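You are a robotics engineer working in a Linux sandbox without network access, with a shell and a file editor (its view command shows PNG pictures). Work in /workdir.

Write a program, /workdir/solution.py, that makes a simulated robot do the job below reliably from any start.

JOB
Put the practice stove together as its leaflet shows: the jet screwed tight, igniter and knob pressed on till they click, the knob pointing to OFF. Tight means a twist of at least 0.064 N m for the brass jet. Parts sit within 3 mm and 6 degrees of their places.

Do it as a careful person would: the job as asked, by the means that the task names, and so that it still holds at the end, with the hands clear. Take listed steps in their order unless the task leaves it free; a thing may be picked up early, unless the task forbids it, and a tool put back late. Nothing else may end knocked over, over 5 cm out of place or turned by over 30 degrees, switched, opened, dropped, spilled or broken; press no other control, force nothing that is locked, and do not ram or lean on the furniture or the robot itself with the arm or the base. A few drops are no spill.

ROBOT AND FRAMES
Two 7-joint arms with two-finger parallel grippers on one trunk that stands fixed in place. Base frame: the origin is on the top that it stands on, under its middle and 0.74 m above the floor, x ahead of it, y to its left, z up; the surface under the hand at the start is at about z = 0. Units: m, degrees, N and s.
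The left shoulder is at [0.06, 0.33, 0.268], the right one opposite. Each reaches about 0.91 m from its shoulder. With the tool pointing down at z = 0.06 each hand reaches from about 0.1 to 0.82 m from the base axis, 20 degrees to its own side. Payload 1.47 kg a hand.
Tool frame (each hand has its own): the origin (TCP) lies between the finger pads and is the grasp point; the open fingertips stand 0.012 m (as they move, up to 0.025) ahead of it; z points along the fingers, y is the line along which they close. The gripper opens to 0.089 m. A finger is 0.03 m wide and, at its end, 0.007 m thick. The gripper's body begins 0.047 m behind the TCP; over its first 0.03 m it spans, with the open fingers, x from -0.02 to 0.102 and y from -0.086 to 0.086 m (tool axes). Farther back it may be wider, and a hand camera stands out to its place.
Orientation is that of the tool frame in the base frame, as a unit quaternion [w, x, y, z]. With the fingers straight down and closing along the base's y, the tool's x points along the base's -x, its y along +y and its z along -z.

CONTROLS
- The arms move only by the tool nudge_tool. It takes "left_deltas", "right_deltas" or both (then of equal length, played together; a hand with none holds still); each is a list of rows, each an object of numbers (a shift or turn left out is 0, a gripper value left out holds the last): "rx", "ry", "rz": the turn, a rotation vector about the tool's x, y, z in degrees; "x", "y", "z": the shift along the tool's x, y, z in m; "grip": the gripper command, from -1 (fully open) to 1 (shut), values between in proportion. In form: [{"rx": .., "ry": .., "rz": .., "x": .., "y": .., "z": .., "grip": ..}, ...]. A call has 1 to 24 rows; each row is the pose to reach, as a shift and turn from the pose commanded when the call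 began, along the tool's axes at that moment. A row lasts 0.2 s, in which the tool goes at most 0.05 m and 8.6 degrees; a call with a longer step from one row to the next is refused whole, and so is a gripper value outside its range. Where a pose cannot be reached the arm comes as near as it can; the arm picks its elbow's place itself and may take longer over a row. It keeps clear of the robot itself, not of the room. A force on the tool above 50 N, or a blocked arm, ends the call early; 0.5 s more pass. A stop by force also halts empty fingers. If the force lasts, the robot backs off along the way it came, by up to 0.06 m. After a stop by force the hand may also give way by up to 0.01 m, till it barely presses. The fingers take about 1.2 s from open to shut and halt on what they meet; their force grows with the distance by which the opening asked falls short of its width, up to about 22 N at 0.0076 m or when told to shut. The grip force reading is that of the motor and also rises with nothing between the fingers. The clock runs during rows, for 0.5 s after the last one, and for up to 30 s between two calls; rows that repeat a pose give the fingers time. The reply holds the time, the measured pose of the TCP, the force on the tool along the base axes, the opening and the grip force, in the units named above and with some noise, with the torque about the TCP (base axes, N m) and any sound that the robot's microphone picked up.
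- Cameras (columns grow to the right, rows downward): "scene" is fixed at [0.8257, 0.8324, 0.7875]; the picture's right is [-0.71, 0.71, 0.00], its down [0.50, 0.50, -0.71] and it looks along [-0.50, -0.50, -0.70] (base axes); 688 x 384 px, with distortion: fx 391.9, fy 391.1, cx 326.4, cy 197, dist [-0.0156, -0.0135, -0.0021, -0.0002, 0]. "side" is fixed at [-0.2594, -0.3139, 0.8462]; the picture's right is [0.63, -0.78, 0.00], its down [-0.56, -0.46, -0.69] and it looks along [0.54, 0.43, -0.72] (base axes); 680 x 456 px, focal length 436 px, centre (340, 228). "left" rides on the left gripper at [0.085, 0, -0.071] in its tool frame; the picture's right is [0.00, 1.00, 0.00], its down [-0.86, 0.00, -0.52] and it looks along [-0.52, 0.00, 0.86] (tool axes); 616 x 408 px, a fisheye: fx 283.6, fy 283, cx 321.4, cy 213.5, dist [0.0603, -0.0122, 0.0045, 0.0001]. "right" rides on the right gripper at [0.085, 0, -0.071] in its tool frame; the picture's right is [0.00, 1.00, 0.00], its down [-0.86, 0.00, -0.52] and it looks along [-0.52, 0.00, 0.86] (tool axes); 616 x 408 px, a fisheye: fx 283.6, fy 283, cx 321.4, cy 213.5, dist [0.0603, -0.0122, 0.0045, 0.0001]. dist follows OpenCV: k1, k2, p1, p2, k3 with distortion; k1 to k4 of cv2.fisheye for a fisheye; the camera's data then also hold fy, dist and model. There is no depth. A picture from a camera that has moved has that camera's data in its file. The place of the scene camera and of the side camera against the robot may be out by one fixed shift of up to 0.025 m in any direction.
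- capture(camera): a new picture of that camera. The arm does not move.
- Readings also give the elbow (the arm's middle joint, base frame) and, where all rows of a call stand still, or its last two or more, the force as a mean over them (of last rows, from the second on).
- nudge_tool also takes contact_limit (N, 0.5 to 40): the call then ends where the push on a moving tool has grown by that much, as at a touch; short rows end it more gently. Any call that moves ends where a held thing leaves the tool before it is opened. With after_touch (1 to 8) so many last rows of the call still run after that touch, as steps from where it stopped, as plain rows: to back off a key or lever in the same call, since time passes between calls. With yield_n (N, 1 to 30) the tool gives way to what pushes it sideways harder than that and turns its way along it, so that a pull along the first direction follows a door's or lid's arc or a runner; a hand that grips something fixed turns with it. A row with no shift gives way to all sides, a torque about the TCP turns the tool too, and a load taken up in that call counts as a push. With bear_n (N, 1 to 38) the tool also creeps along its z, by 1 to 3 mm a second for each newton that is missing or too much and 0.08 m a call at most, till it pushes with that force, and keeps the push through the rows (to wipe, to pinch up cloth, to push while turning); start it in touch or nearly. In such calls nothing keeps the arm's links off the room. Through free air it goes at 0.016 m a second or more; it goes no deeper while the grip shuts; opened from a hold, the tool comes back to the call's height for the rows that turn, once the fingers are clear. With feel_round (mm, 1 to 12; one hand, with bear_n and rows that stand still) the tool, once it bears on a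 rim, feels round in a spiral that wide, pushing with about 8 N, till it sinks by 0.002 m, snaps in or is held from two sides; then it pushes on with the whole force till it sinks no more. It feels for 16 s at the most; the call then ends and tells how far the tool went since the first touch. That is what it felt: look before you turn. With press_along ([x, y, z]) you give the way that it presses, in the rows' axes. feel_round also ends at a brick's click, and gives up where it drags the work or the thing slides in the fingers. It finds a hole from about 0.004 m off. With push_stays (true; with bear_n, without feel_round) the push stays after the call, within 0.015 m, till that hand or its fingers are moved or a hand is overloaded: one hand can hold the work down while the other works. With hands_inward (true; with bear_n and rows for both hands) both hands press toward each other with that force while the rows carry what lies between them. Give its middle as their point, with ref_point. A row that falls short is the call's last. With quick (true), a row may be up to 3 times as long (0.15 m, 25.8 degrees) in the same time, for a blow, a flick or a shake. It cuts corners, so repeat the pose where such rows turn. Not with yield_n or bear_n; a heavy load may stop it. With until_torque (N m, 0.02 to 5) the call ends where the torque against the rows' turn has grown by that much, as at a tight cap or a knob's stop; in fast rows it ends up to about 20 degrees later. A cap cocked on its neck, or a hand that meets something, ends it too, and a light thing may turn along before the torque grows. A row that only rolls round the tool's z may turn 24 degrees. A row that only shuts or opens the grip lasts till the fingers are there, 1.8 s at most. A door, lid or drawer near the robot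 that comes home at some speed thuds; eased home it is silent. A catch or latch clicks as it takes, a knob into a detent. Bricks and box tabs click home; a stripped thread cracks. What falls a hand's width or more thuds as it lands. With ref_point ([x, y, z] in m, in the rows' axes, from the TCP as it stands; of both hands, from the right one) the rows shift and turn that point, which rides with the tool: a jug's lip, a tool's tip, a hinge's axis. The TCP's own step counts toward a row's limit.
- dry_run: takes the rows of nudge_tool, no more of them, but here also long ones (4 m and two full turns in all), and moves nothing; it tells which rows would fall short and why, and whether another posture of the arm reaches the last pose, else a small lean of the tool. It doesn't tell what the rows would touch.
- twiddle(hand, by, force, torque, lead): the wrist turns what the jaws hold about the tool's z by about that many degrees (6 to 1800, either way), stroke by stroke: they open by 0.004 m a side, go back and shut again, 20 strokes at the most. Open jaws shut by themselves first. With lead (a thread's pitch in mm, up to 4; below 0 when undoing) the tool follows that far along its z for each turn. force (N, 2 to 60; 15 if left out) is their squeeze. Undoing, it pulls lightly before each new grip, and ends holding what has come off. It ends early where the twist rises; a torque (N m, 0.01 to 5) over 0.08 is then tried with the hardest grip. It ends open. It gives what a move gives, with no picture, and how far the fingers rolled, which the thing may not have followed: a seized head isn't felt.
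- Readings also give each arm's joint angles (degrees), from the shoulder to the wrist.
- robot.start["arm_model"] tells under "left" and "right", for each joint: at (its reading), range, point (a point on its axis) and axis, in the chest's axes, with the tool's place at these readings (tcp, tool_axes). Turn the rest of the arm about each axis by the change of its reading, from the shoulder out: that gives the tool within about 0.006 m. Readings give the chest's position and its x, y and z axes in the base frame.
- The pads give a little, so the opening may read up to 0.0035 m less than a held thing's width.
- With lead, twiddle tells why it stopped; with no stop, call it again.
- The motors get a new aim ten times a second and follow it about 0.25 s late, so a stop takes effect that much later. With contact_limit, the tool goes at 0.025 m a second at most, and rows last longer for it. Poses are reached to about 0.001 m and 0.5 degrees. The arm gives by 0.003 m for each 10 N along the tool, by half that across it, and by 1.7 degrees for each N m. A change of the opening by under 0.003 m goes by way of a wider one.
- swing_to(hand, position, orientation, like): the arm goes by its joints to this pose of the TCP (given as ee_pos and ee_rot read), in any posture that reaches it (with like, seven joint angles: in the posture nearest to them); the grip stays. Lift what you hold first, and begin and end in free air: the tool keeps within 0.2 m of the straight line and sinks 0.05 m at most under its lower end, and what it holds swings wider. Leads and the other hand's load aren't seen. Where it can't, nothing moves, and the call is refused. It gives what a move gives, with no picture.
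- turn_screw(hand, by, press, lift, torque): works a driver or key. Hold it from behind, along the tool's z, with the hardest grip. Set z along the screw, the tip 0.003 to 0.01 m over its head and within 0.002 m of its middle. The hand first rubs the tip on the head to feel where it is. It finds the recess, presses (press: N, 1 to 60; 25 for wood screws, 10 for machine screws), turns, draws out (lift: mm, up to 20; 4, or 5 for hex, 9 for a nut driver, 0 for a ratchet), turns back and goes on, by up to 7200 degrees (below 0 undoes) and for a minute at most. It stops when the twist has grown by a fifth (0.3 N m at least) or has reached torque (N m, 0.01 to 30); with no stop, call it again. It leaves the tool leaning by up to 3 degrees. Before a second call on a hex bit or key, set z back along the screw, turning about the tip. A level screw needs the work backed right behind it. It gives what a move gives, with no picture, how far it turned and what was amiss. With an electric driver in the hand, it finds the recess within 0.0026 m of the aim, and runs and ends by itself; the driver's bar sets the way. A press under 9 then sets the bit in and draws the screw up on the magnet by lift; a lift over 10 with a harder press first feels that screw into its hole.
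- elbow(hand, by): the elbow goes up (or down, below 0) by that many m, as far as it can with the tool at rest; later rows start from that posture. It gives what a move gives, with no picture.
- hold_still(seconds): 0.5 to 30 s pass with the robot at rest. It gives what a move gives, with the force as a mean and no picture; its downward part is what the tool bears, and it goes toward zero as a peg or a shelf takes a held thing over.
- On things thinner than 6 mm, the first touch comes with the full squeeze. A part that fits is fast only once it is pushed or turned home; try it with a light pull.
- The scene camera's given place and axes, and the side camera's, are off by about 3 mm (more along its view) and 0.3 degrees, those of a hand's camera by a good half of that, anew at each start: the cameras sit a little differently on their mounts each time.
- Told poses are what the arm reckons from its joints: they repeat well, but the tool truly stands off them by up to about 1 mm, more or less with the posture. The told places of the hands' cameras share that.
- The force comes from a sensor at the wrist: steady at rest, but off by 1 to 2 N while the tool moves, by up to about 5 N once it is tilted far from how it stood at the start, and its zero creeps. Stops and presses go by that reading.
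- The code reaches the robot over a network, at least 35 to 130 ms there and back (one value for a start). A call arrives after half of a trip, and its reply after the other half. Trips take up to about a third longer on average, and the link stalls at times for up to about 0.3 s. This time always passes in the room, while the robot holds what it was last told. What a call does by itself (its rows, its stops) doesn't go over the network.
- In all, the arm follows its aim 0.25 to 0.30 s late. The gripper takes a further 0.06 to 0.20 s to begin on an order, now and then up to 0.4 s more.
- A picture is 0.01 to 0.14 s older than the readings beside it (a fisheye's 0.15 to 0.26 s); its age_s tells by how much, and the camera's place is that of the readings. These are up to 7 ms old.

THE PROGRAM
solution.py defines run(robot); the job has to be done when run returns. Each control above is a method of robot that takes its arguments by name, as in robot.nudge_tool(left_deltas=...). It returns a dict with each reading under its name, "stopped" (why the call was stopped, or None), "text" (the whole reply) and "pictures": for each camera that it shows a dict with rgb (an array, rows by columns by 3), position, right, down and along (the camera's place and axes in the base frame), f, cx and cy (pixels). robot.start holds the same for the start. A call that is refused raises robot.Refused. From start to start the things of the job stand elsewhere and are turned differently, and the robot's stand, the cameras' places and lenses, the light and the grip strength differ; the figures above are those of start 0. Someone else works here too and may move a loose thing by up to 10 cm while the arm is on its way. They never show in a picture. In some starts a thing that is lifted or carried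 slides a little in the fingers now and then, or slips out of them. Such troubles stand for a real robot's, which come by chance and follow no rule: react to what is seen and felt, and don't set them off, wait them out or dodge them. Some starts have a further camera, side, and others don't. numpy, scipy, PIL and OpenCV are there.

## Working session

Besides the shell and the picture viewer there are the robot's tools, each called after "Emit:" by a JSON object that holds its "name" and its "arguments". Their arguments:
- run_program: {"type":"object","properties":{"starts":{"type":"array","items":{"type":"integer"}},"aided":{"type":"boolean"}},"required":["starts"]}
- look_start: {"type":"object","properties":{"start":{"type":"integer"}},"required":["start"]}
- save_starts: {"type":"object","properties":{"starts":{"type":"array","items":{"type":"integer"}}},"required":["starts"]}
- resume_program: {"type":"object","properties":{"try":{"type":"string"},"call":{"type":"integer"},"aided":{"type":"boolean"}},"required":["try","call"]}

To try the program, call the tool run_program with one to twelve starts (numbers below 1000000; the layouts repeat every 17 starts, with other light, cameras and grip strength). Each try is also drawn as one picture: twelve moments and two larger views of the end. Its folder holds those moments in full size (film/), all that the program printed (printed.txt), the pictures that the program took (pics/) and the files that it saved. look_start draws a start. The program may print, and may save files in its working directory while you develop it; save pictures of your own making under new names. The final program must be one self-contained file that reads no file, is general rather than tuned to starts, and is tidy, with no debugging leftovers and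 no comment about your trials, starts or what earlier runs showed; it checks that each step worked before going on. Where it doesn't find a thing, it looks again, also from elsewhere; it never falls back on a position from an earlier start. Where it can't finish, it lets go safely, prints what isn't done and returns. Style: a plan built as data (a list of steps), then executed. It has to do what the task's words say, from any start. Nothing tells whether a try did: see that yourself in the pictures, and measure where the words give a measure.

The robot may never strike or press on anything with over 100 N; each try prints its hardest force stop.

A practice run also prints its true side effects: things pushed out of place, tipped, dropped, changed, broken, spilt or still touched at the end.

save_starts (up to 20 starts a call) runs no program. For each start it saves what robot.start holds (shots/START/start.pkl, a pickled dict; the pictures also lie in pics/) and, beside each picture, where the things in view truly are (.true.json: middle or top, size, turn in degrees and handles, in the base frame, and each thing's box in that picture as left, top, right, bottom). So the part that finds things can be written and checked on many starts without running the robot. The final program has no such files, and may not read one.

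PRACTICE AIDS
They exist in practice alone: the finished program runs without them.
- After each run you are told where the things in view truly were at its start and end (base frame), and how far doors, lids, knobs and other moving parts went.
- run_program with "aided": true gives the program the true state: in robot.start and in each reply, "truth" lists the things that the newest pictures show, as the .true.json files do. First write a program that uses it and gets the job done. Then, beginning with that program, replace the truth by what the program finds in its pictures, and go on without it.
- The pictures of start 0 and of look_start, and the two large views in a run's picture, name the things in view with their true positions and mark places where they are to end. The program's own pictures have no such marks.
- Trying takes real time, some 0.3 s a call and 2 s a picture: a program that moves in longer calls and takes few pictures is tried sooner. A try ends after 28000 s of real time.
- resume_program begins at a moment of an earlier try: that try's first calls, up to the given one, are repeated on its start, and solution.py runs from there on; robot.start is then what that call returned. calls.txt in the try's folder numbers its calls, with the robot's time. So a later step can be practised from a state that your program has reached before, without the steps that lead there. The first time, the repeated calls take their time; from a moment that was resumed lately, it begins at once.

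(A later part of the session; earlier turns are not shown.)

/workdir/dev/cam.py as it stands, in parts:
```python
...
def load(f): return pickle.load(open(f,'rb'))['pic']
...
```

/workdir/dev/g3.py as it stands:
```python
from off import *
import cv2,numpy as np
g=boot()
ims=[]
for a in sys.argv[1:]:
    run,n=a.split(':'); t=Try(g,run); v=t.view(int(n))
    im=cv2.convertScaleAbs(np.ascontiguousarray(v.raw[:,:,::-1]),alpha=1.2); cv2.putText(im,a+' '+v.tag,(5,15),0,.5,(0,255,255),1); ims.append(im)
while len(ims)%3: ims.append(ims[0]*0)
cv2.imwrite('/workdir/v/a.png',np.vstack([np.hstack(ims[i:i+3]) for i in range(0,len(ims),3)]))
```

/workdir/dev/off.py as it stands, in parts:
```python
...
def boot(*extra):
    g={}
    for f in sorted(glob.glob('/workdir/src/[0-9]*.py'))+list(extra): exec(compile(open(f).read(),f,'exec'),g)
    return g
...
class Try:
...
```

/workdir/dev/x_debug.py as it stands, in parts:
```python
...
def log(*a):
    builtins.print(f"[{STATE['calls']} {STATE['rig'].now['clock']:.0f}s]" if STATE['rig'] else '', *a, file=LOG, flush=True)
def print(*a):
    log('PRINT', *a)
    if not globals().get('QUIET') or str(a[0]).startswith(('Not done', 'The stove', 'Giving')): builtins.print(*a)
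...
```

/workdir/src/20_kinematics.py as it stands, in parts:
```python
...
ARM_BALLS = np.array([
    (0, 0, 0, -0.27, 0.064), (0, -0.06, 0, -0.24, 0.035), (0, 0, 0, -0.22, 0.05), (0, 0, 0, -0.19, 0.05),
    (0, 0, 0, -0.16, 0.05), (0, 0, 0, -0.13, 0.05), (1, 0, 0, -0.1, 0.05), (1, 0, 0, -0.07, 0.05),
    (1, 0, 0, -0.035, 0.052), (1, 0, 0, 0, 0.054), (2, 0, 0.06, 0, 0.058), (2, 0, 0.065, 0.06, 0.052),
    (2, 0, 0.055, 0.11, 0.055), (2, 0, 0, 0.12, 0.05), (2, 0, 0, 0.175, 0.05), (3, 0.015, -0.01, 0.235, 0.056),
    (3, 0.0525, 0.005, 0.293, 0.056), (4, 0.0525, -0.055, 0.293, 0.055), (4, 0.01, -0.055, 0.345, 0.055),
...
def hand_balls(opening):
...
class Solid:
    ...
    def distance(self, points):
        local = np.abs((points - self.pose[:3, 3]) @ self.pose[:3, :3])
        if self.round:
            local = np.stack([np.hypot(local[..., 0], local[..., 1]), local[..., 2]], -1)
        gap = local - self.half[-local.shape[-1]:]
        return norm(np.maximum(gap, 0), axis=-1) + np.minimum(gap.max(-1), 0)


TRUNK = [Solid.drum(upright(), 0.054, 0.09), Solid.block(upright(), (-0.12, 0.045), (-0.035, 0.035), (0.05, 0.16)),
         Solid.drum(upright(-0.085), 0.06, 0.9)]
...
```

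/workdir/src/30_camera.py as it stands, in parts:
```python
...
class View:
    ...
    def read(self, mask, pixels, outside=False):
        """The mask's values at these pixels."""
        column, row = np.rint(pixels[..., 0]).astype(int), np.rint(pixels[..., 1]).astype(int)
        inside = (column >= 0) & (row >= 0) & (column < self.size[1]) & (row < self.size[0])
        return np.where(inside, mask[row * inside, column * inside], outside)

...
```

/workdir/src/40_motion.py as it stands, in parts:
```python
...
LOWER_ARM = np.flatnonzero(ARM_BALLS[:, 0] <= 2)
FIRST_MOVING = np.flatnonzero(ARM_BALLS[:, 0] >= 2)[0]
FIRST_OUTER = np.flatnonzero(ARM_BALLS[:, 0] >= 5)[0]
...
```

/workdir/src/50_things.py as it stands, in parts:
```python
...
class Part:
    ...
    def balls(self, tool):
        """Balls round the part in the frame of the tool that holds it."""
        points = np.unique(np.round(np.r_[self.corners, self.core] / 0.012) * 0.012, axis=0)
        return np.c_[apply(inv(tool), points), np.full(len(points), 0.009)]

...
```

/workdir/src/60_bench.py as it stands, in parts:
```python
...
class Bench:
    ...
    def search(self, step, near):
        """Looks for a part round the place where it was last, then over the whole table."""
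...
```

```bash
cd /workdir/runs; sed -n '/===== igniter/,/===== jet/p' 019_start36/log.txt | cut -c1-250; echo; sed -n '/===== igniter/,/===== jet/p' 019_start38/log.txt | cut -c1-250
```

```text
[64 83s] ===== igniter real 112
[64 83s]  plan left spot [210. 520.   0.] from [138. 397.   0.] q [-35. -36.   0. 172.  -3.  74.  -4.] [-45.  -3.   0. 147.  -8.  65. -10.] lean 30
[66 97s] REFUSED swing_to swing_to was refused: it found no way there; nothing moved [-35. -36.   0. 172.  -3.  74.  -4.]
[66 97s] PRINT igniter: the hand finds no way to it
[68 100s]  plan left spot [210. 520.   0.] from [138. 397.   0.] q [ 13. -54. -55. 169. -34.  87.  29.] [-45.  -3.   0. 147.  -8.  65. -10.] lean 30
[69 105s] REFUSED swing_to swing_to was refused: it found no way there; nothing moved [ 13. -54. -55. 169. -34.  87.  29.]
[69 105s] PRINT igniter: the hand finds no way to it
[71 107s]  plan left spot [240. 610.   0.] from [138. 397.   0.] q [ -86.   11.   55.  150.  169.  -55. -170.] [-102.   53.   55.  100.  156.  -73. -129.] lean 30
[79 119s]  refine 017_igniter_pick True 0.94/51 | truth-est [1.6 1.1 0. ] tilt 0 vs 0.0
[79 119s]  plan left spot [240. 610.   0.] from [136.4 397.9   0. ] q [ -86.   11.   55.  150.  169.  -55. -170.] [-102.   53.   55.  100.  156.  -73. -129.] lean 30
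[79 119s] REFUSED swing_to swing_to was refused: it found no way there; nothing moved [ -86.   11.   55.  150.  169.  -55. -170.]
[79 119s] PRINT igniter: the hand finds no way to it
[81 124s]     nudge_tool {}  ["left hand out of reach, approached as far as the arm can: row 3 (row 3: the arm would meet the robot's body; s"]
[81 124s]  plan left spot [240. 610.   0.] from [136.4 397.9   0. ] q [ -86.   11.   55.  150.  169.  -55. -170.] [-102.   53.   55.  100.  156.  -73. -129.] lean 30
[81 124s] REFUSED swing_to swing_to was refused: it found no way there; nothing moved [ -86.   11.   55.  150.  169.  -55. -170.]
[81 124s] PRINT igniter: the hand finds no way to it
[82 127s]     nudge_tool {}  ["left hand out of reach, approached as far as the arm can: row 1 (row 1: the arm would meet the robot's body; s"]
[83 128s]     nudge_tool {}  ["left hand out of reach, approached as far as the arm can: row 1 (row 1: the arm would meet the robot's body; s"]
[83 128s]  plan right spot [420. 370.   0.] from [136.4 397.9   0. ] q [  72.   56.    0.   64.   52.   61. -105.] [ 83.  57. -25.  76. -31.  18.  72.] lean 45
[91 144s] REFUSED swing_to swing_to was refused: it found no way there; nothing moved [  72.   56.    0.   64.   52.   61. -105.]
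[91 144s] PRINT igniter: the hand finds no way to it
[93 147s]  plan right spot [420. 370.   0.] from [136.4 397.9   0. ] q [ 43.  70.  55.  67.  -7.  50. -80.] [ 83.  57. -25.  76. -31.  18.  72.] lean 45
[94 151s] REFUSED swing_to swing_to was refused: it found no way there; nothing moved [ 43.  70.  55.  67.  -7.  50. -80.]
[94 151s] PRINT igniter: the hand finds no way to it
[96 154s] PRINT igniter: neither hand can get at it as it seems to lie
[110 175s]   guesses 018 0.06 ['1.00t', '1.00t', '1.00t', '1.00t', '1.00t'] | truth-est [ 1.9  0.4 -3.5] tilt 0 vs 20.4
[110 175s]  RECOGNISE 018_igniter_close_in 3 [136.4 397.9  17. ] True 1.00/77 max 1.00 | truth-est [0.9 0.9 0. ] tilt 0 vs 0.0
[110 175s]  plan left spot [210. 520.   0.] from [137.1 398.1   0. ] q [-35. -36.   0. 172.  -3.  74.  -4.] [-45.  -3.   0. 147.  -8.  65. -10.] lean 30
[111 180s] REFUSED swing_to swing_to was refused: it found no way there; nothing moved [-35. -36.   0. 172.  -3.  74.  -4.]
[111 180s] PRINT igniter: the hand finds no way to it
[112 181s]  plan left spot [210. 520.   0.] from [137.1 398.1   0. ] q [ 13. -55. -55. 169. -34.  87.  28.] [-45.  -3.   0. 147.  -8.  65. -10.] lean 30
[112 181s] REFUSED swing_to swing_to was refused: it found no way there; nothing moved [ 13. -55. -55. 169. -34.  87.  28.]
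[112 181s] PRINT igniter: the hand finds no way to it
[113 184s]  plan left spot [240. 610.   0.] from [137.1 398.1   0. ] q [ -86.   11.   55.  150.  169.  -55. -170.] [-102.   53.   55.  100.  156.  -73. -129.] lean 30
[124 202s]  refine 021_igniter_pick True 0.84/70 | truth-est [2.  1.6 0. ] tilt 0 vs 0.0
[129 208s]  grip 022_igniter_pick 0.85/26 max 0.88 open 12.7 moved [ 0.5  0.1 -0.5] [-0.1 -0.1  0. ] | truth-est [1.1 0.7 0.1] tilt 0 vs 0.0
[135 214s]  grip 023_igniter_bring 0.63/27 max 0.79 open 12.7 moved [-0.3 -0.5  0.1] [ 0.1  7.3 -0. ] | truth-est [1.  2.3 0.4] tilt 0 vs 6.9
[140 221s]     nudge_tool {'contact_limit': 3} stopped in row 10 (left hand): the force on the tool changed by as much as was asked; the  []
[157 246s]   guesses 024 0.06 ['1.00t', '1.00t', '1.00t', '1.00t', '1.00t'] | truth-est [ 1.1  2.8 11.5] tilt 0 vs 160.5
[157 246s]  RECOGNISE 024_igniter_close_in 3 [240. 610.  17.] True 0.47/101 max 0.96 | truth-est [0.7 0.4 0. ] tilt 0 vs 0.0
[157 246s]  plan left seat from [239.3 609.6   0. ] q [-57. -12.   0. 156.   0.  37. -57.] [ 33. -12.   0. 144.   0.  48.  33.] lean 0
[163 256s]  refine 027_igniter_pick True 0.69/61 | truth-est [1.2 0.7 0. ] tilt 0 vs 0.0
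[168 261s]  grip 028_igniter_pick 0.86/21 max 0.86 open 12.7 moved [-0.1  0.4 -0.3] [ 0.1 -0.  -0. ] | truth-est [ 1.1  0.7 -0.2] tilt 0 vs 0.1
[177 270s]  grip 029_igniter_bring 1.00/20 max 1.00 open 12.7 moved [0.1 0.  0.4] [-0.1 -0.2  0. ] | truth-est [1.3 0.7 0.2] tilt 0 vs 0.4
[177 270s]  stove 0.99/119 [318.9 129.6] 0.05
[181 275s]     nudge_tool {'contact_limit': 3} stopped in row 10 (left hand): the force on the tool changed by as much as was asked; the  ['heard: snap']
[181 275s]  insert True [-0.6  0.2 -0. ]
[183 279s] ===== jet real 337

[67 90s] ===== igniter real 122
[67 90s]  plan left spot [450. 340.   0.] from [165. 271.   0.] q [ 53. -12.   0. 161. 167. -44. -26.] [ 10.  26.   0. 111. 160. -48. -65.] lean 15
[76 112s]  refine 017_igniter_pick True 0.94/32 | truth-est [ 0.1 -0.   0. ] tilt 0 vs 0.0
[76 112s]  plan left spot [450. 340.   0.] from [163.9 271.    0. ] q [ 54. -13.   0. 161. 167. -44. -26.] [ 10.  26.   0. 111. 160. -48. -65.] lean 15
[80 121s]     nudge_tool {'contact_limit': 4}  ["left hand out of reach, approached as far as the arm can: row 1 (row 1: the arm would meet the robot's body; s"]
[82 122s]  refine 018_igniter_pick True 0.92/49 | truth-est [-0.1 -0.1  0. ] tilt 0 vs 0.0
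[82 122s] PRINT igniter: the fingers did not get down to it
[84 125s]  plan left spot [450. 340.   0.] from [164.1 271.1   0. ] q [121. -27. -55. 164. 146. -53.   7.] [ 10.  26.   0. 111. 160. -48. -65.] lean 15
[89 135s]     nudge_tool {'contact_limit': 4}  ["left hand out of reach, approached as far as the arm can: row 1 (row 1: the arm would meet the robot's body; s"]
[91 136s]  refine 019_igniter_pick True 0.86/49 | truth-est [-0.1 -0.4  0. ] tilt 0 vs 0.0
[91 136s] PRINT igniter: the fingers did not get down to it
[93 139s]  plan left spot [360. 670.   0.] from [164.1 271.4   0. ] q [   7.  -25.  -25.  169.   13.   74. -155.] [ -84.   38.   25.   98.   15.   81. -142.] lean 45
[105 159s]  refine 020_igniter_pick True 0.89/35 | truth-est [-0.4  0.2  0. ] tilt 0 vs 0.0
[110 164s]  grip 021_igniter_pick 1.00/17 max 1.00 open 12.8 moved [ 0.2 -0.2 -0.4] [ 0. -0.  0.] | truth-est [-1.  -0.3 -0.4] tilt 0 vs 0.2
[119 174s]  grip 022_igniter_bring 0.83/18 max 0.89 open 12.8 moved [ 0.1 -0.5  0.3] [0.  0.1 0. ] | truth-est [-0.7 -0.2 -0.6] tilt 0 vs 0.0
[123 180s]     nudge_tool {'contact_limit': 3} stopped in row 9 (left hand): the force on the tool changed by as much as was asked; the c []
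[136 197s]   guesses 023 0.06 ['1.00t', '1.00t', '1.00t', '1.00t', '1.00t'] | truth-est [ 1.   1.7 12. ] tilt 0 vs 159.9
[136 197s]  RECOGNISE 023_igniter_close_in 3 [360. 670.  17.] True 0.58/99 max 0.97 | truth-est [-0.3 -1.   0. ] tilt 0 vs 0.0
[136 197s]  plan left seat from [359.3 671.    0. ] q [-49.   9.   0. 131.   0.  40. 101.] [ 32. -12.   0. 144.   0.  48. 123.] lean 0
[142 207s]  refine 026_igniter_pick True 0.80/61 | truth-est [-0.3 -0.6  0. ] tilt 0 vs 0.0
[147 212s]  grip 027_igniter_pick 0.95/19 max 0.95 open 12.3 moved [0.1 0.2 0.3] [ 0.  -0.1 -0. ] | truth-est [-0.1 -0.1 -0.2] tilt 0 vs 0.4
[156 223s]  grip 028_igniter_bring 0.95/20 max 1.00 open 12.8 moved [0.1 0.3 0.2] [ 0.   0.2 -0. ] | truth-est [-0.9 -0.1  0.9] tilt 0 vs 0.3
[156 223s]  stove 0.99/143 [320.6 130.3] 0.04
[160 229s]     nudge_tool {'contact_limit': 3} stopped in row 11 (left hand): the force on the tool changed by as much as was asked; the  ['heard: snap']
[160 229s]  insert True [ 0.4  0.1 -0.3]
[162 232s] ===== jet real 294
```

```bash
cd /workdir/runs; for s in 36 43 44; do echo $s; sed -n '/===== drip/,/===== burner/p' 019_start$s/log.txt | grep -v "guesses\|stove " | cut -c1-190; done;  sed -n '/===== flame ring cover/,/===== crown real/p' 019_start36/log.txt | grep -v "guesses\|stove " | cut -c1-190
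```

```text
36
[267 465s] ===== drip ring real 546
[267 465s]  plan left seat from [561. 472.   0.] q [ -7.  24.   0. 108.   0.  47.  23.] [ 48. -12.   0. 139.   0.  52.  48.] lean 0
[273 475s]  refine 040_drip-ring_pick True 0.72/755 | truth-est [1.  0.6 0.4] tilt 0 vs 0.0
[273 475s]  plan left seat from [559.  470.4   0. ] q [ -7.  24.   0. 109.   0.  47.  23.] [ 48. -12.   0. 139.   0.  52.  48.] lean 0
[278 483s]  refine 041_drip-ring_pick True 0.62/826 | truth-est [1.  1.  0.4] tilt 0 vs 0.0
[283 488s]  grip 042_drip-ring_pick 0.69/796 max 0.80 open 1.6 moved [-0.6 -0.   6. ] [-3.4 -0.2 -0.1] | truth-est [2.  0.4 1.1] tilt 3 vs 3.4
[293 500s]  grip 043_drip-ring_bring 0.62/787 max 0.62 open 1.6 moved [ 0.6  0.8 -1.2] [-0.4  0.2  0.1] | truth-est [1.  0.3 0.6] tilt 3 vs 3.9
[297 507s]     nudge_tool {'contact_limit': 3} stopped in row 18 (left hand): the force on the tool changed by as much as was asked; the  []
[297 507s]  insert True [0.5 0.5 4. ]
[306 519s]  SITS False 0.74/1778 key 0.50 [0.6 0.3 2.6] tilt 1.7 yaw -0.0 | truth-est [2.3 0.3 3.4] tilt 2 vs 0.0
[315 532s]  SITS False 0.76/2658 key 0.50 [0.6 0.2 2.3] tilt 1.9 yaw -0.0 | truth-est [2.3 0.4 3.4] tilt 2 vs 0.0
[315 532s] PRINT drip ring: the drip ring does not sit right
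[324 544s]  RECOGNISE 049_drip-ring_close_in 3 [318.6 129.5  76.6] True 0.20/2092 max 0.70 | truth-est [1.8 0.4 1.6] tilt 2 vs 1.6
[324 544s]  plan right seat from [319.  129.6  71.8] q [ 69.   8.   0. 118.   2.  54. -23.] [ 70.   8.   0. 118.   0.  55. -21.] lean 0
[334 565s]  refine 052_drip-ring_pick True 0.64/711 | truth-est [0.8 0.1 1.6] tilt 2 vs 1.6
[339 570s]  grip 053_drip-ring_pick 0.59/709 max 0.59 open 1.1 moved [ 0.9 -0.2  1.7] [ 1.4 -0.4 -0.3] | truth-est [-0.2 -0.8  0.5] tilt 3 vs 3.0
[342 573s]  grip 054_drip-ring_bring 0.53/712 max 0.54 open 1.1 moved [ 0.1 -0.1 -0.4] [ 0.5 -0.4 -0.1] | truth-est [-0.2 -0.7  0.3] tilt 2 vs 2.4
[346 581s]     nudge_tool {'contact_limit': 3} stopped in row 19 (right hand): the force on the tool changed by as much as was asked; the []
[346 581s]  insert True [ 0.2 -0.   1.5]
[355 594s]  SITS True 0.74/1728 key 0.50 [-0.1 -0.1  0.7] tilt 0.1 yaw 0.0 | truth-est [ 0.8 -0.   0.4] tilt 0 vs 0.0
[355 594s] ===== burner cup real 712
43
[135 257s] ===== drip ring real 272
[135 257s]  plan left seat from [465. 520.   0.] q [-31.  -5.   0. 148.   0.  37.  59.] [ 23. -34.   0. 158.   0.  57.  23.] lean 0
[144 270s]  refine 025_drip-ring_pick True 0.73/757 | truth-est [ 0.9 -0.9  0.4] tilt 0 vs 0.0
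[144 270s]  plan left seat from [463.1 519.9   0. ] q [-31.  -5.   0. 148.   0.  37.  59.] [ 23. -34.   0. 158.   0.  57.  23.] lean 0
[149 276s]  refine 026_drip-ring_pick True 0.73/714 | truth-est [ 0.4 -1.   0.4] tilt 0 vs 0.0
[154 282s]  grip 027_drip-ring_pick 0.73/682 max 0.73 open 3.2 moved [-1.  -0.9  0.8] [1.6 0.2 0.4] | truth-est [ 0.9 -1.3 -0.2] tilt 1 vs 1.6
[161 290s]  grip 028_drip-ring_bring 0.41/680 max 0.42 open 3.2 moved [-0.   0.7  1.4] [ 0.6 -0.6 -0.2] | truth-est [-0.6 -0.1  0. ] tilt 2 vs 2.2
[163 296s]     nudge_tool {'contact_limit': 3} stopped in row 19 (left hand): the force on the tool changed by as much as was asked; the  []
[163 296s]  insert True [0.2 0.5 2.4]
[172 308s]  SITS False 0.69/1745 key 0.50 [-0.3 -0.6  2.6] tilt 1.3 yaw -0.0 | truth-est [-0.9 -0.5  3.4] tilt 2 vs 0.0
[181 321s]  SITS False 0.68/2615 key 0.50 [-0.3 -0.5  2.3] tilt 1.5 yaw -0.0 | truth-est [-1.  -0.4  3.4] tilt 2 vs 0.0
[181 321s] PRINT drip ring: the drip ring does not sit right
[190 334s]  RECOGNISE 034_drip-ring_close_in 3 [320.1 130.7  76.6] True 0.14/2051 max 0.59 | truth-est [-0.4 -0.7  0.9] tilt 2 vs 1.5
[190 334s]  plan left seat from [319.5 130.6  72.5] q [  48.  -12.    0.  142.   -0.   49. -133.] [  48.  -11.    0.  139.    0.   52. -132.] lean 0
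[196 346s]  refine 037_drip-ring_pick True 0.53/725 | truth-est [-0.2 -0.5  0.9] tilt 2 vs 1.5
[201 351s]  grip 038_drip-ring_pick 0.43/678 max 0.43 open 3.2 moved [-0.8  0.1  1.1] [1.3 0.1 0.3] | truth-est [ 0.9 -0.1  0.1] tilt 2 vs 2.5
[204 354s]  grip 039_drip-ring_bring 0.48/690 max 0.48 open 3.2 moved [-0.3  0.5  1.2] [ 0.1 -0.9  0. ] | truth-est [ 0.3 -0.3  0.9] tilt 1 vs 1.8
[208 362s]     nudge_tool {'contact_limit': 3} stopped in row 19 (left hand): the force on the tool changed by as much as was asked; the  []
[208 362s]  insert True [-0.2 -0.2 -0.3]
[217 373s]  SITS True 0.70/1734 key 0.50 [ 0.1 -0.5  0.9] tilt 0.1 yaw -0.0 | truth-est [ 0.  -0.4  0.4] tilt 0 vs 0.0
[217 373s] ===== burner cup real 426
44
[127 267s] ===== drip ring real 305
[127 267s]  plan left seat from [543. 406.   0.] q [ -0.   7.   0. 134.  -0.  39. -30.] [ 60. -20.   0. 147.  -0.  53. -29.] lean 0
[133 276s]  refine 025_drip-ring_pick True 0.90/758 | truth-est [ 1.1 -0.8  0.4] tilt 0 vs 0.0
[133 276s]  plan left seat from [541.9 405.8   0. ] q [ -0.   6.   0. 134.  -0.  39. -30.] [ 60. -20.   0. 147.  -0.  53. -29.] lean 0
[138 284s]  refine 026_drip-ring_pick True 0.70/807 | truth-est [ 0.9 -0.9  0.4] tilt 0 vs 0.0
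[143 289s]  grip 027_drip-ring_pick 0.69/769 max 0.70 open 3.6 moved [-1.7  0.4  2.6] [-1.2 -0.4 -0.6] | truth-est [ 0.8 -1.6  1.5] tilt 1 vs 1.0
[144 292s]   DROP at [422.3 282.4 100.3] open 0.0 
[144 292s] PRINT drip ring: it slipped out of the fingers
[156 311s]  RECOGNISE 028_drip-ring_close_in 3 [511.7 376.5  30. ] True 0.78/1913 max 0.80 | truth-est [ 0.6 -0.   0.4] tilt 0 vs 0.0
[156 311s]  plan left seat from [467.4 334.    0. ] q [ -1.  15.   0. 122.  -0.  43. -90.] [  56.    3.    0.  123.   -0.   54. -123.] lean 0
[162 323s]  refine 031_drip-ring_pick True 0.68/739 | truth-est [ 1.  -0.1  0.4] tilt 0 vs 0.0
[167 328s]  grip 032_drip-ring_pick 0.65/726 max 0.66 open 1.2 moved [-1.7  0.2  2.3] [1.8 0.1 0.7] | truth-est [1.7 0.5 0.8] tilt 2 vs 1.8
[175 338s]  grip 033_drip-ring_bring 0.50/730 max 0.50 open 1.2 moved [ 1.3 -0.6 -0.2] [ 0.1 -0.2 -0.4] | truth-est [ 2.3 -0.5  0.4] tilt 2 vs 1.9
[179 347s]     nudge_tool {'contact_limit': 3} stopped in row 19 (left hand): the force on the tool changed by as much as was asked; the  []
[179 347s]  insert True [0.6 0.2 0.4]
[188 358s]  SITS False 0.64/1770 key 0.50 [0.9 1.1 2.3] tilt 1.4 yaw -0.0 | truth-est [ 1.9 -1.1  3.4] tilt 2 vs 0.0
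[197 371s]  SITS False 0.65/2655 key 0.50 [0.9 1.  2.8] tilt 2.3 yaw -0.0 | truth-est [ 2.  -1.1  3.4] tilt 2 vs 0.0
[197 371s] PRINT drip ring: the drip ring does not sit right
[206 383s]  RECOGNISE 039_drip-ring_close_in 3 [318.5  30.3  76.6] True 0.16/1968 max 0.70 | truth-est [ 1.2 -0.5  0.8] tilt 2 vs 2.0
[206 383s]  plan left seat from [319.6  29.6  72.6] q [ 39. -20.   0. 147.   0.  54.  39.] [ 39. -22.   0. 149.  -0.  53.  40.] lean 0
[212 396s]  refine 042_drip-ring_pick True 0.50/736 | truth-est [ 0.7 -0.5  0.8] tilt 2 vs 2.0
[217 401s]  grip 043_drip-ring_pick 0.55/731 max 0.55 open 1.2 moved [-0.3  0.2  2.1] [ 1.9  0.1 -0. ] | truth-est [-0.1 -0.1  0. ] tilt 4 vs 3.5
[220 404s]  grip 044_drip-ring_bring 0.49/730 max 0.49 open 1.2 moved [ 0.1 -0.5 -0.4] [-0.4 -0.4 -0.2] | truth-est [ 0.6 -0.6  0.8] tilt 2 vs 1.3
[224 412s]     nudge_tool {'contact_limit': 3} stopped in row 19 (left hand): the force on the tool changed by as much as was asked; the  []
[224 412s]  insert True [0.7 0.2 0.2]
[233 424s]  SITS True 0.70/1767 key 0.50 [-0.1 -0.1 -0.2] tilt 0.4 yaw 0.0 | truth-est [ 0.7 -0.4  0.4] tilt 0 vs 0.0
[233 424s] ===== burner cup real 505
[443 718s] ===== flame ring cover real 893
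[443 718s]  plan left seat from [ 324. -224.    0.] q [ 65.  30.   0. 100.   0.  50.  95.] [ 42. -30.   0. 154.   0.  56. 132.] lean 0
[448 725s]  refine 071_flame-ring-cover_pick True 0.98/252 | truth-est [1.2 0.2 1.1] tilt 0 vs 0.0
[448 725s]  plan left seat from [ 321.8 -224.2    0. ] q [ 65.  30.   0. 100.   0.  50.  95.] [ 42. -30.   0. 154.   0.  56. 132.] lean 0
[453 732s]  refine 072_flame-ring-cover_pick True 0.88/303 | truth-est [1.  0.8 1.1] tilt 0 vs 0.0
[458 738s]  grip 073_flame-ring-cover_pick 0.93/263 max 0.94 open 27.5 moved [-1.1  0.1 -0.2] [-0.  -0.1  0.7] | truth-est [0.9 0.3 0.1] tilt 0 vs 0.3
[465 745s]  grip 074_flame-ring-cover_bring 0.84/262 max 0.84 open 27.5 moved [ 0.8 -0.6  0.1] [0.  0.1 0.1] | truth-est [0.5 0.4 0.3] tilt 0 vs 0.2
[469 750s]     nudge_tool {'contact_limit': 3} stopped in row 6 (left hand): the force on the tool changed by as much as was asked; the c []
[470 768s]     nudge_tool {'bear_n': 5.0, 'feel_round': 5}  ['the left tool went since the first touch: [0.001, 0.0035, 0.0]']
[471 769s]     nudge_tool {'contact_limit': 2} stopped in row 3 (left hand): the force on the tool changed by as much as was asked; the c []
[471 769s]  insert True [2.9 0.2 0.1]
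[480 782s]  SITS False 0.90/583 key 0.50 [3.4 1.4 0.4] tilt 0.1 yaw 0.0 | truth-est [1.3 4.3 1.1] tilt 0 vs 0.0
[489 793s]  SITS False 0.88/873 key 0.50 [3.3 1.5 0.7] tilt 0.2 yaw 0.0 | truth-est [1.2 4.3 1.1] tilt 0 vs 0.0
[489 793s] PRINT flame ring cover: the flame ring cover does not sit right
[498 805s]  RECOGNISE 080_flame-ring-cover_close_in 3 [318.  130.4 104.8] True 0.32/559 max 0.90 | truth-est [0.8 0.7 1.2] tilt 0 vs 0.0
[498 805s]  plan left seat from [319.2 133.3 100. ] q [ 32. -30.   0. 151.   0.  59.  31.] [ 33. -29.   0. 153.   0.  55.  33.] lean 0
[504 816s]  refine 083_flame-ring-cover_pick True 0.88/302 | truth-est [1.4 1.2 1.2] tilt 0 vs 0.0
[509 821s]  grip 084_flame-ring-cover_pick 0.86/264 max 0.86 open 27.5 moved [-1.6  0.7 -0.5] [-0.1 -0.2  0.7] | truth-est [1.7 0.7 0. ] tilt 0 vs 0.3
[512 824s]  grip 085_flame-ring-cover_bring 0.85/262 max 0.88 open 27.5 moved [-0.5 -0.3  0.1] [ 0.1 -0.   0.3] | truth-est [ 2.  -0.   0.6] tilt 0 vs 0.3
[516 829s]     nudge_tool {'contact_limit': 3} stopped in row 6 (left hand): the force on the tool changed by as much as was asked; the c []
[517 833s]     nudge_tool {'bear_n': 5.0, 'feel_round': 5} stopped in row 2 (left hand): it sank and bears again, or is held from two sides; the comm ['the left tool went since the first tou
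[517 833s]  insert True [-1.   0.7 -0.1]
[526 844s]  SITS True 0.91/583 key 0.50 [-0.2  0.8  0.7] tilt 0.3 yaw 0.0 | truth-est [1.3 1.4 1.1] tilt 0 vs 0.0
[526 844s] ===== crown real 1120
```

```bash
cd /workdir/dev; cat > k3.py <<'E'
from off import *
import re,numpy as np
g=boot(); globals().update(g); np.set_printoptions(precision=0,suppress=True,linewidth=200)
def gaps(arm,q,op):
    c,r=arm.chain.balls(q[None],hand_balls(op)); c=c[0]
    D=norm(c[FIRST_OUTER:,None]-c[LOWER_ARM],axis=2)-r[FIRST_OUTER:,None]-r[LOWER_ARM]; i,j=np.unravel_index(D.argmin(),D.shape)
    T=np.array([s.distance(c[FIRST_MOVING:])-r[FIRST_MOVING:] for s in TRUNK]); k,m=np.unravel_index(T.argmin(),T.shape)
    return D.min()*1000,(int(i+FIRST_OUTER),int(LOWER_ARM[j])),T.min()*1000,(int(k),int(m+FIRST_MOVING))
rows=[]
for d in sorted(glob.glob('/workdir/runs/01[89]_*')+glob.glob('/workdir/runs/02*_*')):
    if not os.path.exists(d+'/start.pkl'): continue
    t=Try(g,os.path.basename(d)); L=open(d+'/log.txt').read().split('\n'); A={a.name:a for a in t.rig.arms}; last='left'
    short=set()
    for l in L:
        m=re.search(r'plan (left|right)',l)
        if m: last=m[1]
        m=re.search(r'REFUSED swing_to.*\[(.*)\]$',l)
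        if m: q=np.array(m[1].split(),float); rows.append(('REF',d[-11:],last,q,*gaps(A[last],q,.03)))
        m=re.match(r'\[(\d+) .*would meet',l)
        if m: short.add(int(m[1]))
    for f in sorted(glob.glob(d+'/[0-9]*.pkl')):
        x=pickle.load(open(f,'rb')); a=x['arm']; q=np.array(x['r'][a+'_joint angles'])
        rows.append(('SHORT' if any(0<x['call']-s<=2 for s in short) else 'ok',d[-11:]+os.path.basename(f)[:3],a,q,*gaps(A[a],q,x['r'][a+'_opening'])))
print(len(ARM_BALLS))
for r in sorted(rows,key=lambda r:min(r[4],r[6])):
    if r[0]!='ok' or min(r[4],r[6])<27: print(r[0],r[1],r[2][0],r[3],'own %.1f %s trunk %.1f %s'%r[4:])
E
python3 k3.py
```

```text
29
ok 019_start36022 l [-107.   29.   83.  152.  154.  -60. -147.] own 12.2 (34, 10) trunk 280.7 (1, 10)
ok 019_start43023 l [130. -35. -48. 165. 144. -46.  21.] own 13.4 (36, 6) trunk 102.9 (2, 24)
ok 018_start38159 r [-110.  -49.   66.  164.   55.   56.   79.] own 17.9 (22, 11) trunk 159.0 (2, 15)
ok 018_start39090 l [ 81.  -1.  -2. 159.  -0.  22. 118.] own 101.2 (21, 13) trunk 18.4 (1, 34)
ok 018_start38017 l [  69.  -30.  -26.  168.  161.  -42. -104.] own 18.7 (30, 8) trunk 200.5 (2, 24)
REF 018_start37 r [ 46. -28. -25. 165. 163. -42.  96.] own 19.3 (64, 5) trunk 187.6 (2, 10)
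REF 018_start37 r [ 46. -28. -25. 165. 163. -42.  96.] own 19.3 (64, 5) trunk 187.6 (2, 10)
REF 018_start37 r [ 46. -28. -25. 165. 163. -42. -84.] own 19.3 (54, 5) trunk 187.6 (2, 10)
REF 018_start37 r [ 46. -28. -25. 165. 163. -42. -84.] own 19.3 (54, 5) trunk 187.6 (2, 10)
ok 018_start42075 r [  89.  -37.  -68.  174.  119.  -40. -100.] own 20.1 (23, 9) trunk 221.4 (2, 10)
REF 018_start37 r [100. -67. -55. 173. 127. -71. 154.] own 20.1 (64, 5) trunk 194.7 (1, 36)
REF 018_start37 r [100. -67. -55. 173. 127. -71. 154.] own 20.1 (64, 5) trunk 194.7 (1, 36)
REF 018_start37 r [100. -67. -55. 173. 127. -71. -26.] own 20.2 (54, 5) trunk 222.3 (2, 24)
REF 018_start37 r [100. -67. -55. 173. 127. -71. -26.] own 20.2 (54, 5) trunk 222.3 (2, 24)
ok 019_start34025 l [ 74. -26.   1. 166.   1.  40.  35.] own 80.7 (21, 13) trunk 21.3 (1, 54)
ok 018_start42024 r [ 73.  -2.   5. 159.  20.  24.  74.] own 99.3 (21, 13) trunk 21.7 (1, 34)
ok 019_start45106 r [  75.  -25.   -0.  163.    0.   42. -115.] own 89.7 (21, 13) trunk 22.0 (1, 36)
ok 018_start38023 l [ 50. -13.   3. 161. 168. -44. 152.] own 22.2 (54, 5) trunk 149.5 (1, 36)
ok 018_start38019 l [118. -26. -53. 164. 147. -52.   5.] own 22.4 (64, 5) trunk 137.1 (2, 24)
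ok 018_start41048 r [ 140.  -12.  -31.  168.  164.  -23. -116.] own 22.4 (34, 5) trunk 62.3 (2, 25)
ok 018_start38025 l [117. -25. -53. 164. 147. -52.   5.] own 22.5 (64, 5) trunk 136.7 (2, 24)
ok 018_start38024 l [ 50.  -3.   6. 162. 165. -34. 159.] own 22.6 (40, 4) trunk 127.8 (1, 24)
ok 018_start38027 l [ 54. -12.  -0. 161. 167. -44. -26.] own 22.7 (64, 5) trunk 156.4 (2, 23)
ok 018_start38022 l [ 53.  -3.   2. 162. 165. -34. -21.] own 22.8 (41, 4) trunk 127.3 (1, 24)
ok 018_start38029 l [ 50. -13.   3. 161. 168. -44. 152.] own 22.9 (54, 5) trunk 149.8 (1, 36)
ok 018_start41047 r [ 136.  -28.  -25.  166.  163.  -40. -112.] own 22.9 (34, 7) trunk 62.9 (2, 25)
ok 018_start38031 l [117. -26. -53. 164. 148. -52.   5.] own 23.0 (64, 5) trunk 136.4 (2, 24)
ok 018_start38020 l [130. -10. -69. 164. 152. -36.  -3.] own 23.1 (41, 4) trunk 120.2 (1, 24)
ok 018_start38018 l [ 52.  -3.   3. 162. 165. -34. -21.] own 23.1 (41, 4) trunk 127.2 (1, 24)
ok 018_start44001 l [-52. -70. -25. 154.   4.  80. -64.] own 102.3 (54, 9) trunk 23.2 (2, 16)
ok 018_start38032 l [131.  -8. -70. 163. 154. -36.  -5.] own 23.2 (41, 4) trunk 118.6 (1, 24)
ok 018_start38021 l [ 53. -13.   1. 161. 168. -44. -26.] own 23.2 (64, 5) trunk 156.6 (2, 23)
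ok 018_start42076 r [  80.  -51.  -54.  170.  132.  -58. -109.] own 23.2 (34, 7) trunk 213.2 (2, 10)
ok 018_start38026 l [129. -10. -69. 164. 153. -37.  -4.] own 23.3 (41, 4) trunk 121.2 (1, 24)
ok 018_start42104 r [161. -58. -53. 170. 131. -64.   2.] own 23.3 (54, 5) trunk 95.8 (2, 25)
ok 018_start38030 l [ 50.  -2.   5. 162. 165. -34. 158.] own 23.4 (40, 4) trunk 127.7 (1, 24)
ok 018_start38028 l [ 54.  -3.   1. 162. 165. -34. -21.] own 23.4 (41, 4) trunk 128.0 (1, 24)
ok 019_start38017 l [ 51. -13.   2. 161. 168. -44. -28.] own 23.4 (64, 5) trunk 157.6 (2, 23)
ok 018_start41049 r [ 136.  -28.  -24.  166.  163.  -41. -112.] own 23.5 (34, 7) trunk 61.8 (2, 25)
ok 019_start36021 l [ -87.   33.   61.  151.  147.  -50. -142.] own 23.6 (45, 0) trunk 262.0 (1, 10)
ok 019_start35038 l [ 38. -30. -25. 161. 163. -48.  87.] own 23.9 (54, 7) trunk 184.6 (2, 10)
SHORT 019_start38018 l [ 51.  -0.   5. 162. 164. -32. -20.] own 24.0 (64, 3) trunk 120.2 (1, 24)
SHORT 019_start38019 l [142.  -4. -83. 163. 158. -33. -11.] own 24.0 (41, 4) trunk 115.0 (1, 24)
ok 019_start36030 l [ 72. -12.   2. 161. 170. -44. 157.] own 24.2 (40, 6) trunk 86.1 (2, 24)
ok 018_start38212 l [ 85.  16.   5. 132.  -2.  32. -38.] own 160.4 (21, 14) trunk 24.5 (0, 54)
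ok 019_start36018 l [  1. -91. -24. 177. -24.  94. -10.] own 24.5 (34, 9) trunk 164.0 (2, 12)
ok 019_start45102 l [ 73.  -4.   2. 157.  20.  38.  37.] own 104.9 (21, 13) trunk 24.5 (1, 34)
ok 018_start42074 r [  82.  -52.  -55.  170.  131.  -58. -108.] own 24.6 (34, 7) trunk 214.7 (2, 10)
ok 019_start36031 l [ 71.   3.   5. 161. 166. -30. 167.] own 24.7 (45, 0) trunk 70.2 (1, 24)
ok 019_start38030 l [ -65.    2.   -6.  162. -165.  -30. -165.] own 24.9 (37, 4) trunk 241.0 (1, 10)
ok 018_start42071 r [ 86. -44. -64. 173. 122. -47.  18.] own 25.0 (23, 9) trunk 218.9 (2, 10)
ok 019_start36019 l [ -6. -87. -26. 176. -26.  91.  12.] own 25.2 (34, 9) trunk 152.2 (2, 12)
ok 019_start45032 l [-128.  -25.   27.  157. -165.  -46.  -84.] own 25.3 (30, 10) trunk 197.5 (2, 17)
ok 018_start39089 l [ 81. -13.  -3. 157.  -1.  36. 124.] own 106.2 (21, 13) trunk 25.4 (1, 37)
ok 019_start36032 l [ 70. -12.   4. 161. 170. -44. 157.] own 25.5 (40, 6) trunk 87.8 (1, 36)
ok 018_start42070 r [ 82. -52. -55. 170. 131. -58.  12.] own 25.5 (54, 5) trunk 214.4 (2, 10)
ok 018_start42073 r [ 86. -42. -64. 173. 122. -45. -43.] own 25.6 (23, 9) trunk 218.5 (2, 10)
REF 019_start36 l [ -86.   11.   55.  150.  169.  -55. -170.] own 25.6 (34, 10) trunk 261.1 (1, 10)
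REF 019_start36 l [ -86.   11.   55.  150.  169.  -55. -170.] own 25.6 (34, 10) trunk 261.1 (1, 10)
ok 019_start34130 l [ 104.  -11.  -32.  168.  165.  -22. -108.] own 25.7 (37, 3) trunk 103.5 (2, 24)
ok 019_start34029 r [ 60.   2.  21. 141.  -0.  38. -17.] own 137.4 (21, 12) trunk 25.8 (1, 64)
ok 018_start42105 r [156. -32. -60. 172. 130. -36.  -1.] own 25.8 (54, 3) trunk 92.1 (2, 25)
ok 018_start38035 l [ -63.  -12.   -4.  160. -171.  -44. -158.] own 25.8 (37, 6) trunk 212.1 (2, 15)
ok 019_start38031 l [ -64.  -11.   -4.  160. -170.  -44. -157.] own 25.8 (37, 6) trunk 213.6 (2, 15)
ok 018_start38034 l [ -64.    3.   -5.  161. -166.  -30. -166.] own 25.9 (55, 0) trunk 239.7 (1, 10)
ok 019_start35086 r [-37. -19.  -2. 174.  -6.  55.  -4.] own 26.0 (55, 0) trunk 188.4 (2, 12)
ok 019_start38115 l [ 87.  16.   4. 132.  -2.  32. -37.] own 160.7 (21, 14) trunk 26.0 (0, 54)
ok 019_start35037 l [ 73. -60. -54. 164. 132. -70. -31.] own 26.5 (64, 7) trunk 206.4 (2, 10)
ok 019_start36125 r [115. -90. -22. 177. -22.  93. -16.] own 26.6 (34, 9) trunk 67.5 (2, 36)
SHORT 019_start35087 r [-37. -25.  -2. 174.  -5.  60.  -4.] own 29.6 (55, 0) trunk 179.5 (2, 12)
REF 019_start36 l [-35. -36.   0. 172.  -3.  74.  -4.] own 32.5 (45, 3) trunk 138.9 (2, 16)
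REF 019_start36 l [-35. -36.   0. 172.  -3.  74.  -4.] own 32.5 (45, 3) trunk 138.9 (2, 16)
REF 019_start36 l [ 13. -54. -55. 169. -34.  87.  29.] own 35.2 (45, 3) trunk 177.8 (2, 11)
REF 019_start36 l [ 13. -55. -55. 169. -34.  87.  28.] own 37.3 (45, 3) trunk 177.7 (2, 11)
REF 019_start36 r [  72.   56.    0.   64.   52.   61. -105.] own 239.8 (21, 14) trunk 118.9 (2, 16)
REF 019_start35 l [ 88. -15. -16. 123. 109. -28. -74.] own 172.2 (21, 14) trunk 136.1 (2, 23)
REF 019_start36 r [ 43.  70.  55.  67.  -7.  50. -80.] own 240.5 (21, 14) trunk 170.3 (2, 11)
```

```bash
cd /workdir/runs; sed -n '/===== pan prong 2/,/===== pan prong 3/p;/===== pan prong 4/,/===== knob/p' 019_start34/log.txt | grep -v "guesses\|stove \|refine\|contact_limit" | cut -c1-200; sed -n '/===== pan prong 4/,/===== knob/p' 019_start36/log.txt | grep -v "guesses\|stove \|refine\|contact_limit" | cut -c1-200; cd ../dev; python3 g3.py 019_start34:100 019_start34:101 019_start34:113 019_start34:132 019_start36:23 019_start36:121
```

```text
[608 917s] ===== pan prong 2 real 1270
[608 917s]  plan left seat from [ 354.3 -160.3    8. ] q [  58.   26.    0.   97.    2.   58. -121.] [ 28. -16.   0. 138.   0.  58. -17.] lean 0
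[613 924s]  plan left seat from [ 346.1 -160.5    8. ] q [  58.   25.    0.   98.    2.   58. -121.] [ 28. -16.   0. 138.   0.  58. -17.] lean 0
[623 937s]  grip 100_pan-prong-2_pick 0.80/55 max 0.82 open 10.1 moved [-1.8 -0.3 -0.5] [-0. -2. -0.] | truth-est [5.4 0.5 0.2] tilt 2 vs 0.1
[630 944s]  grip 101_pan-prong-2_bring 0.70/47 max 0.84 open 10.1 moved [-1.3  0.9 -2.4] [-0.5 -6.4  0.1] | truth-est [-1.9  3.  -2.1] tilt 1 vs 8.8
[636 968s]     nudge_tool {'bear_n': 5.0, 'feel_round': 5} stopped in row 2 (left hand): it sank and bears again, or is held from two sides; the comm ['the left tool went since the first touch: [0.004
[637 969s]  insert True [-1.   0.6  2.1]
[647 981s]  SITS True 0.67/280 key 0.50 [ 0.9 -0.1 -1.8] tilt 2.9 yaw -0.1 | truth-est [-0.   1.  -0.6] tilt 3 vs 0.0
[647 981s] ===== pan prong 3 real 1384
[688 1036s] ===== pan prong 4 real 1473
[688 1036s]  plan left seat from [349.1 -60.4   8. ] q [  52.   11.    0.  119.    2.   51. -126.] [  5. -25.   0. 146.   0.  59.  50.] lean 0
[696 1050s]  plan left seat from [351.  -60.2   8. ] q [  52.   11.    0.  118.    2.   52. -128.] [  5. -25.   0. 146.   0.  59.  50.] lean 0
[706 1062s]  grip 112_pan-prong-4_pick 0.86/64 max 0.92 open 10.1 moved [-0.1 -0.6  1.9] [-0.2  1.   0.2] | truth-est [ 0.5  0.9 -5. ] tilt 3 vs 3.0
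[712 1070s]  grip 113_pan-prong-4_bring 0.87/54 max 0.88 open 10.1 moved [-0.9  1.1 -0.4] [-0.1 -1.1  0.1] | truth-est [-0.2  0.1 -5.4] tilt 1 vs 0.2
[715 1092s]     nudge_tool {'bear_n': 5.0, 'feel_round': 5}  ['the left tool went since the first touch: [0.0021, -0.0016, 0.0]']
[715 1092s]  insert False [-0.5  1.   5. ]
[719 1097s]  grip 114_pan-prong-4_bring 0.82/61 max 0.88 open 10.1 moved [-0.4  0.1  0.4] [ 0.6 -0.1 -0.2] | truth-est [-0.5  0.3 -4.7] tilt 1 vs 0.5
[724 1121s]     nudge_tool {'bear_n': 5.0, 'feel_round': 5}  ['the left tool went since the first touch: [0.0015, 0.0008, -0.0001]']
[724 1121s]  insert False [-0.8  1.3  4.2]
[728 1125s]  grip 115_pan-prong-4_bring 0.86/51 max 0.88 open 10.1 moved [-0.7 -0.2 -0.5] [-0.  -1.1 -0. ] | truth-est [ 0.4  1.3 -4.5] tilt 1 vs 1.5
[733 1149s]     nudge_tool {'bear_n': 5.0, 'feel_round': 5}  ['the left tool went since the first touch: [-0.0011, -0.0003, 0.0]']
[733 1149s]  insert False [-1.1  0.3  4.8]
[734 1152s] PRINT pan prong 4: it does not go in
[742 1161s]  grip 116_pan-prong-4_bring 0.91/65 max 0.92 open 10.1 moved [-0.2 -1.1  1.1] [-0.4  0.4  0.1] | truth-est [-0.   0.5 -2.8] tilt 0 vs 1.1
[747 1185s]     nudge_tool {'bear_n': 5.0, 'feel_round': 5}  ['the left tool went since the first touch: [0.0047, -0.0024, -0.0001]']
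[747 1185s]  insert False [ 4.7 -2.3  3.8]
[751 1190s]  grip 117_pan-prong-4_bring 0.88/65 max 0.92 open 10.1 moved [ 0.  -0.   0.8] [ 0.2  0.2 -0.1] | truth-est [-0.2  0.8 -1.3] tilt 0 vs 1.2
[756 1201s]     nudge_tool {'bear_n': 5.0, 'feel_round': 5} stopped in row 2 (left hand): it sank and bears again, or is held from two sides; the comm ['the left tool went since the first touch: [0.00
[756 1201s]  insert False [ 0.2 -2.4  3.2]
[760 1205s]  grip 118_pan-prong-4_bring 0.91/66 max 0.92 open 10.1 moved [-0.   0.   0.7] [-0.1  0.1 -0. ] | truth-est [-0.3  0.5 -1.5] tilt 0 vs 1.3
[763 1213s]     nudge_tool {'bear_n': 5.0, 'feel_round': 5} stopped in row 2 (left hand): it sank and bears again, or is held from two sides; the comm ['the left tool went since the first touch: [-0.0
[764 1214s]  insert True [-0.4  0.1  2.5]
[778 1236s]  RECOGNISE 119_pan-prong-4_close_in 3 [382.5 -59.2  30. ] True 0.50/362 max 0.97 | truth-est [-0.   0.6  1.5] tilt 1 vs 0.9
[778 1236s]  plan left seat from [350.2 -59.7   7.4] q [ 52.  11.   0. 119.   1.  50.  54.] [   5.  -25.    0.  146.    0.   59. -130.] lean 0
[792 1260s]  grip 123_pan-prong-4_pick 0.93/86 max 0.93 open 10.1 moved [-0.1  0.7  0.5] [ 0.4 -1.   0.2] | truth-est [0.3 1.2 1.9] tilt 2 vs 2.0
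[798 1269s]  grip 124_pan-prong-4_bring 0.92/88 max 0.92 open 10.1 moved [ 0.5 -0.7  0.1] [-0.4  0.  -0.1] | truth-est [0.6 0.5 1.8] tilt 0 vs 1.1
[803 1293s]     nudge_tool {'bear_n': 5.0, 'feel_round': 5}  ['the left tool went since the first touch: [0.0003, 0.0007, 0.0]']
[804 1294s]  insert True [-0.4 -0.  -0.9]
[813 1305s]  SITS True 0.64/292 key 0.50 [ 0.9 -0.1 -1.8] tilt 3.0 yaw 0.0 | truth-est [-0.1 -0.3 -0.6] tilt 3 vs 0.0
[813 1305s] ===== knob real 1974
[714 1131s] ===== pan prong 4 real 1568
[714 1131s]  plan left seat from [ 441.  -159.8    8. ] q [  51.   37.    0.   80.    2.   64. -133.] [ 21. -20.   0. 142.   0.  58.  66.] lean 0
[723 1146s]  plan left seat from [ 444.2 -158.2    8. ] q [  51.   37.    0.   80.    2.   65. -134.] [ 21. -20.   0. 142.   0.  58.  66.] lean 0
[733 1158s]  grip 120_pan-prong-4_pick 0.92/60 max 0.97 open 10.0 moved [ 0.5 -0.1  2.1] [-0.2  1.3 -0.2] | truth-est [3.  0.2 2.8] tilt 2 vs 3.4
[741 1169s]  grip 121_pan-prong-4_bring 0.58/65 max 0.88 open 10.0 moved [-2.4  0.2  1.6] [-0.1 -7.9 -0. ] | truth-est [0.7 0.5 5.1] tilt 0 vs 6.7
[747 1189s]     nudge_tool {'bear_n': 5.0, 'feel_round': 5} stopped in row 2 (left hand): it sank and bears again, or is held from two sides; the comm ['the left tool went since the first touch: [0.00
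[748 1190s]  insert True [ 0.  -0.8 -6.8]
[759 1202s]  SITS True 0.70/286 key 0.50 [ 0.3 -0.2 -2.2] tilt 3.8 yaw 0.4 | truth-est [ 0.1  0.3 -0.6] tilt 3 vs 0.0
[759 1202s] ===== knob real 1681
```

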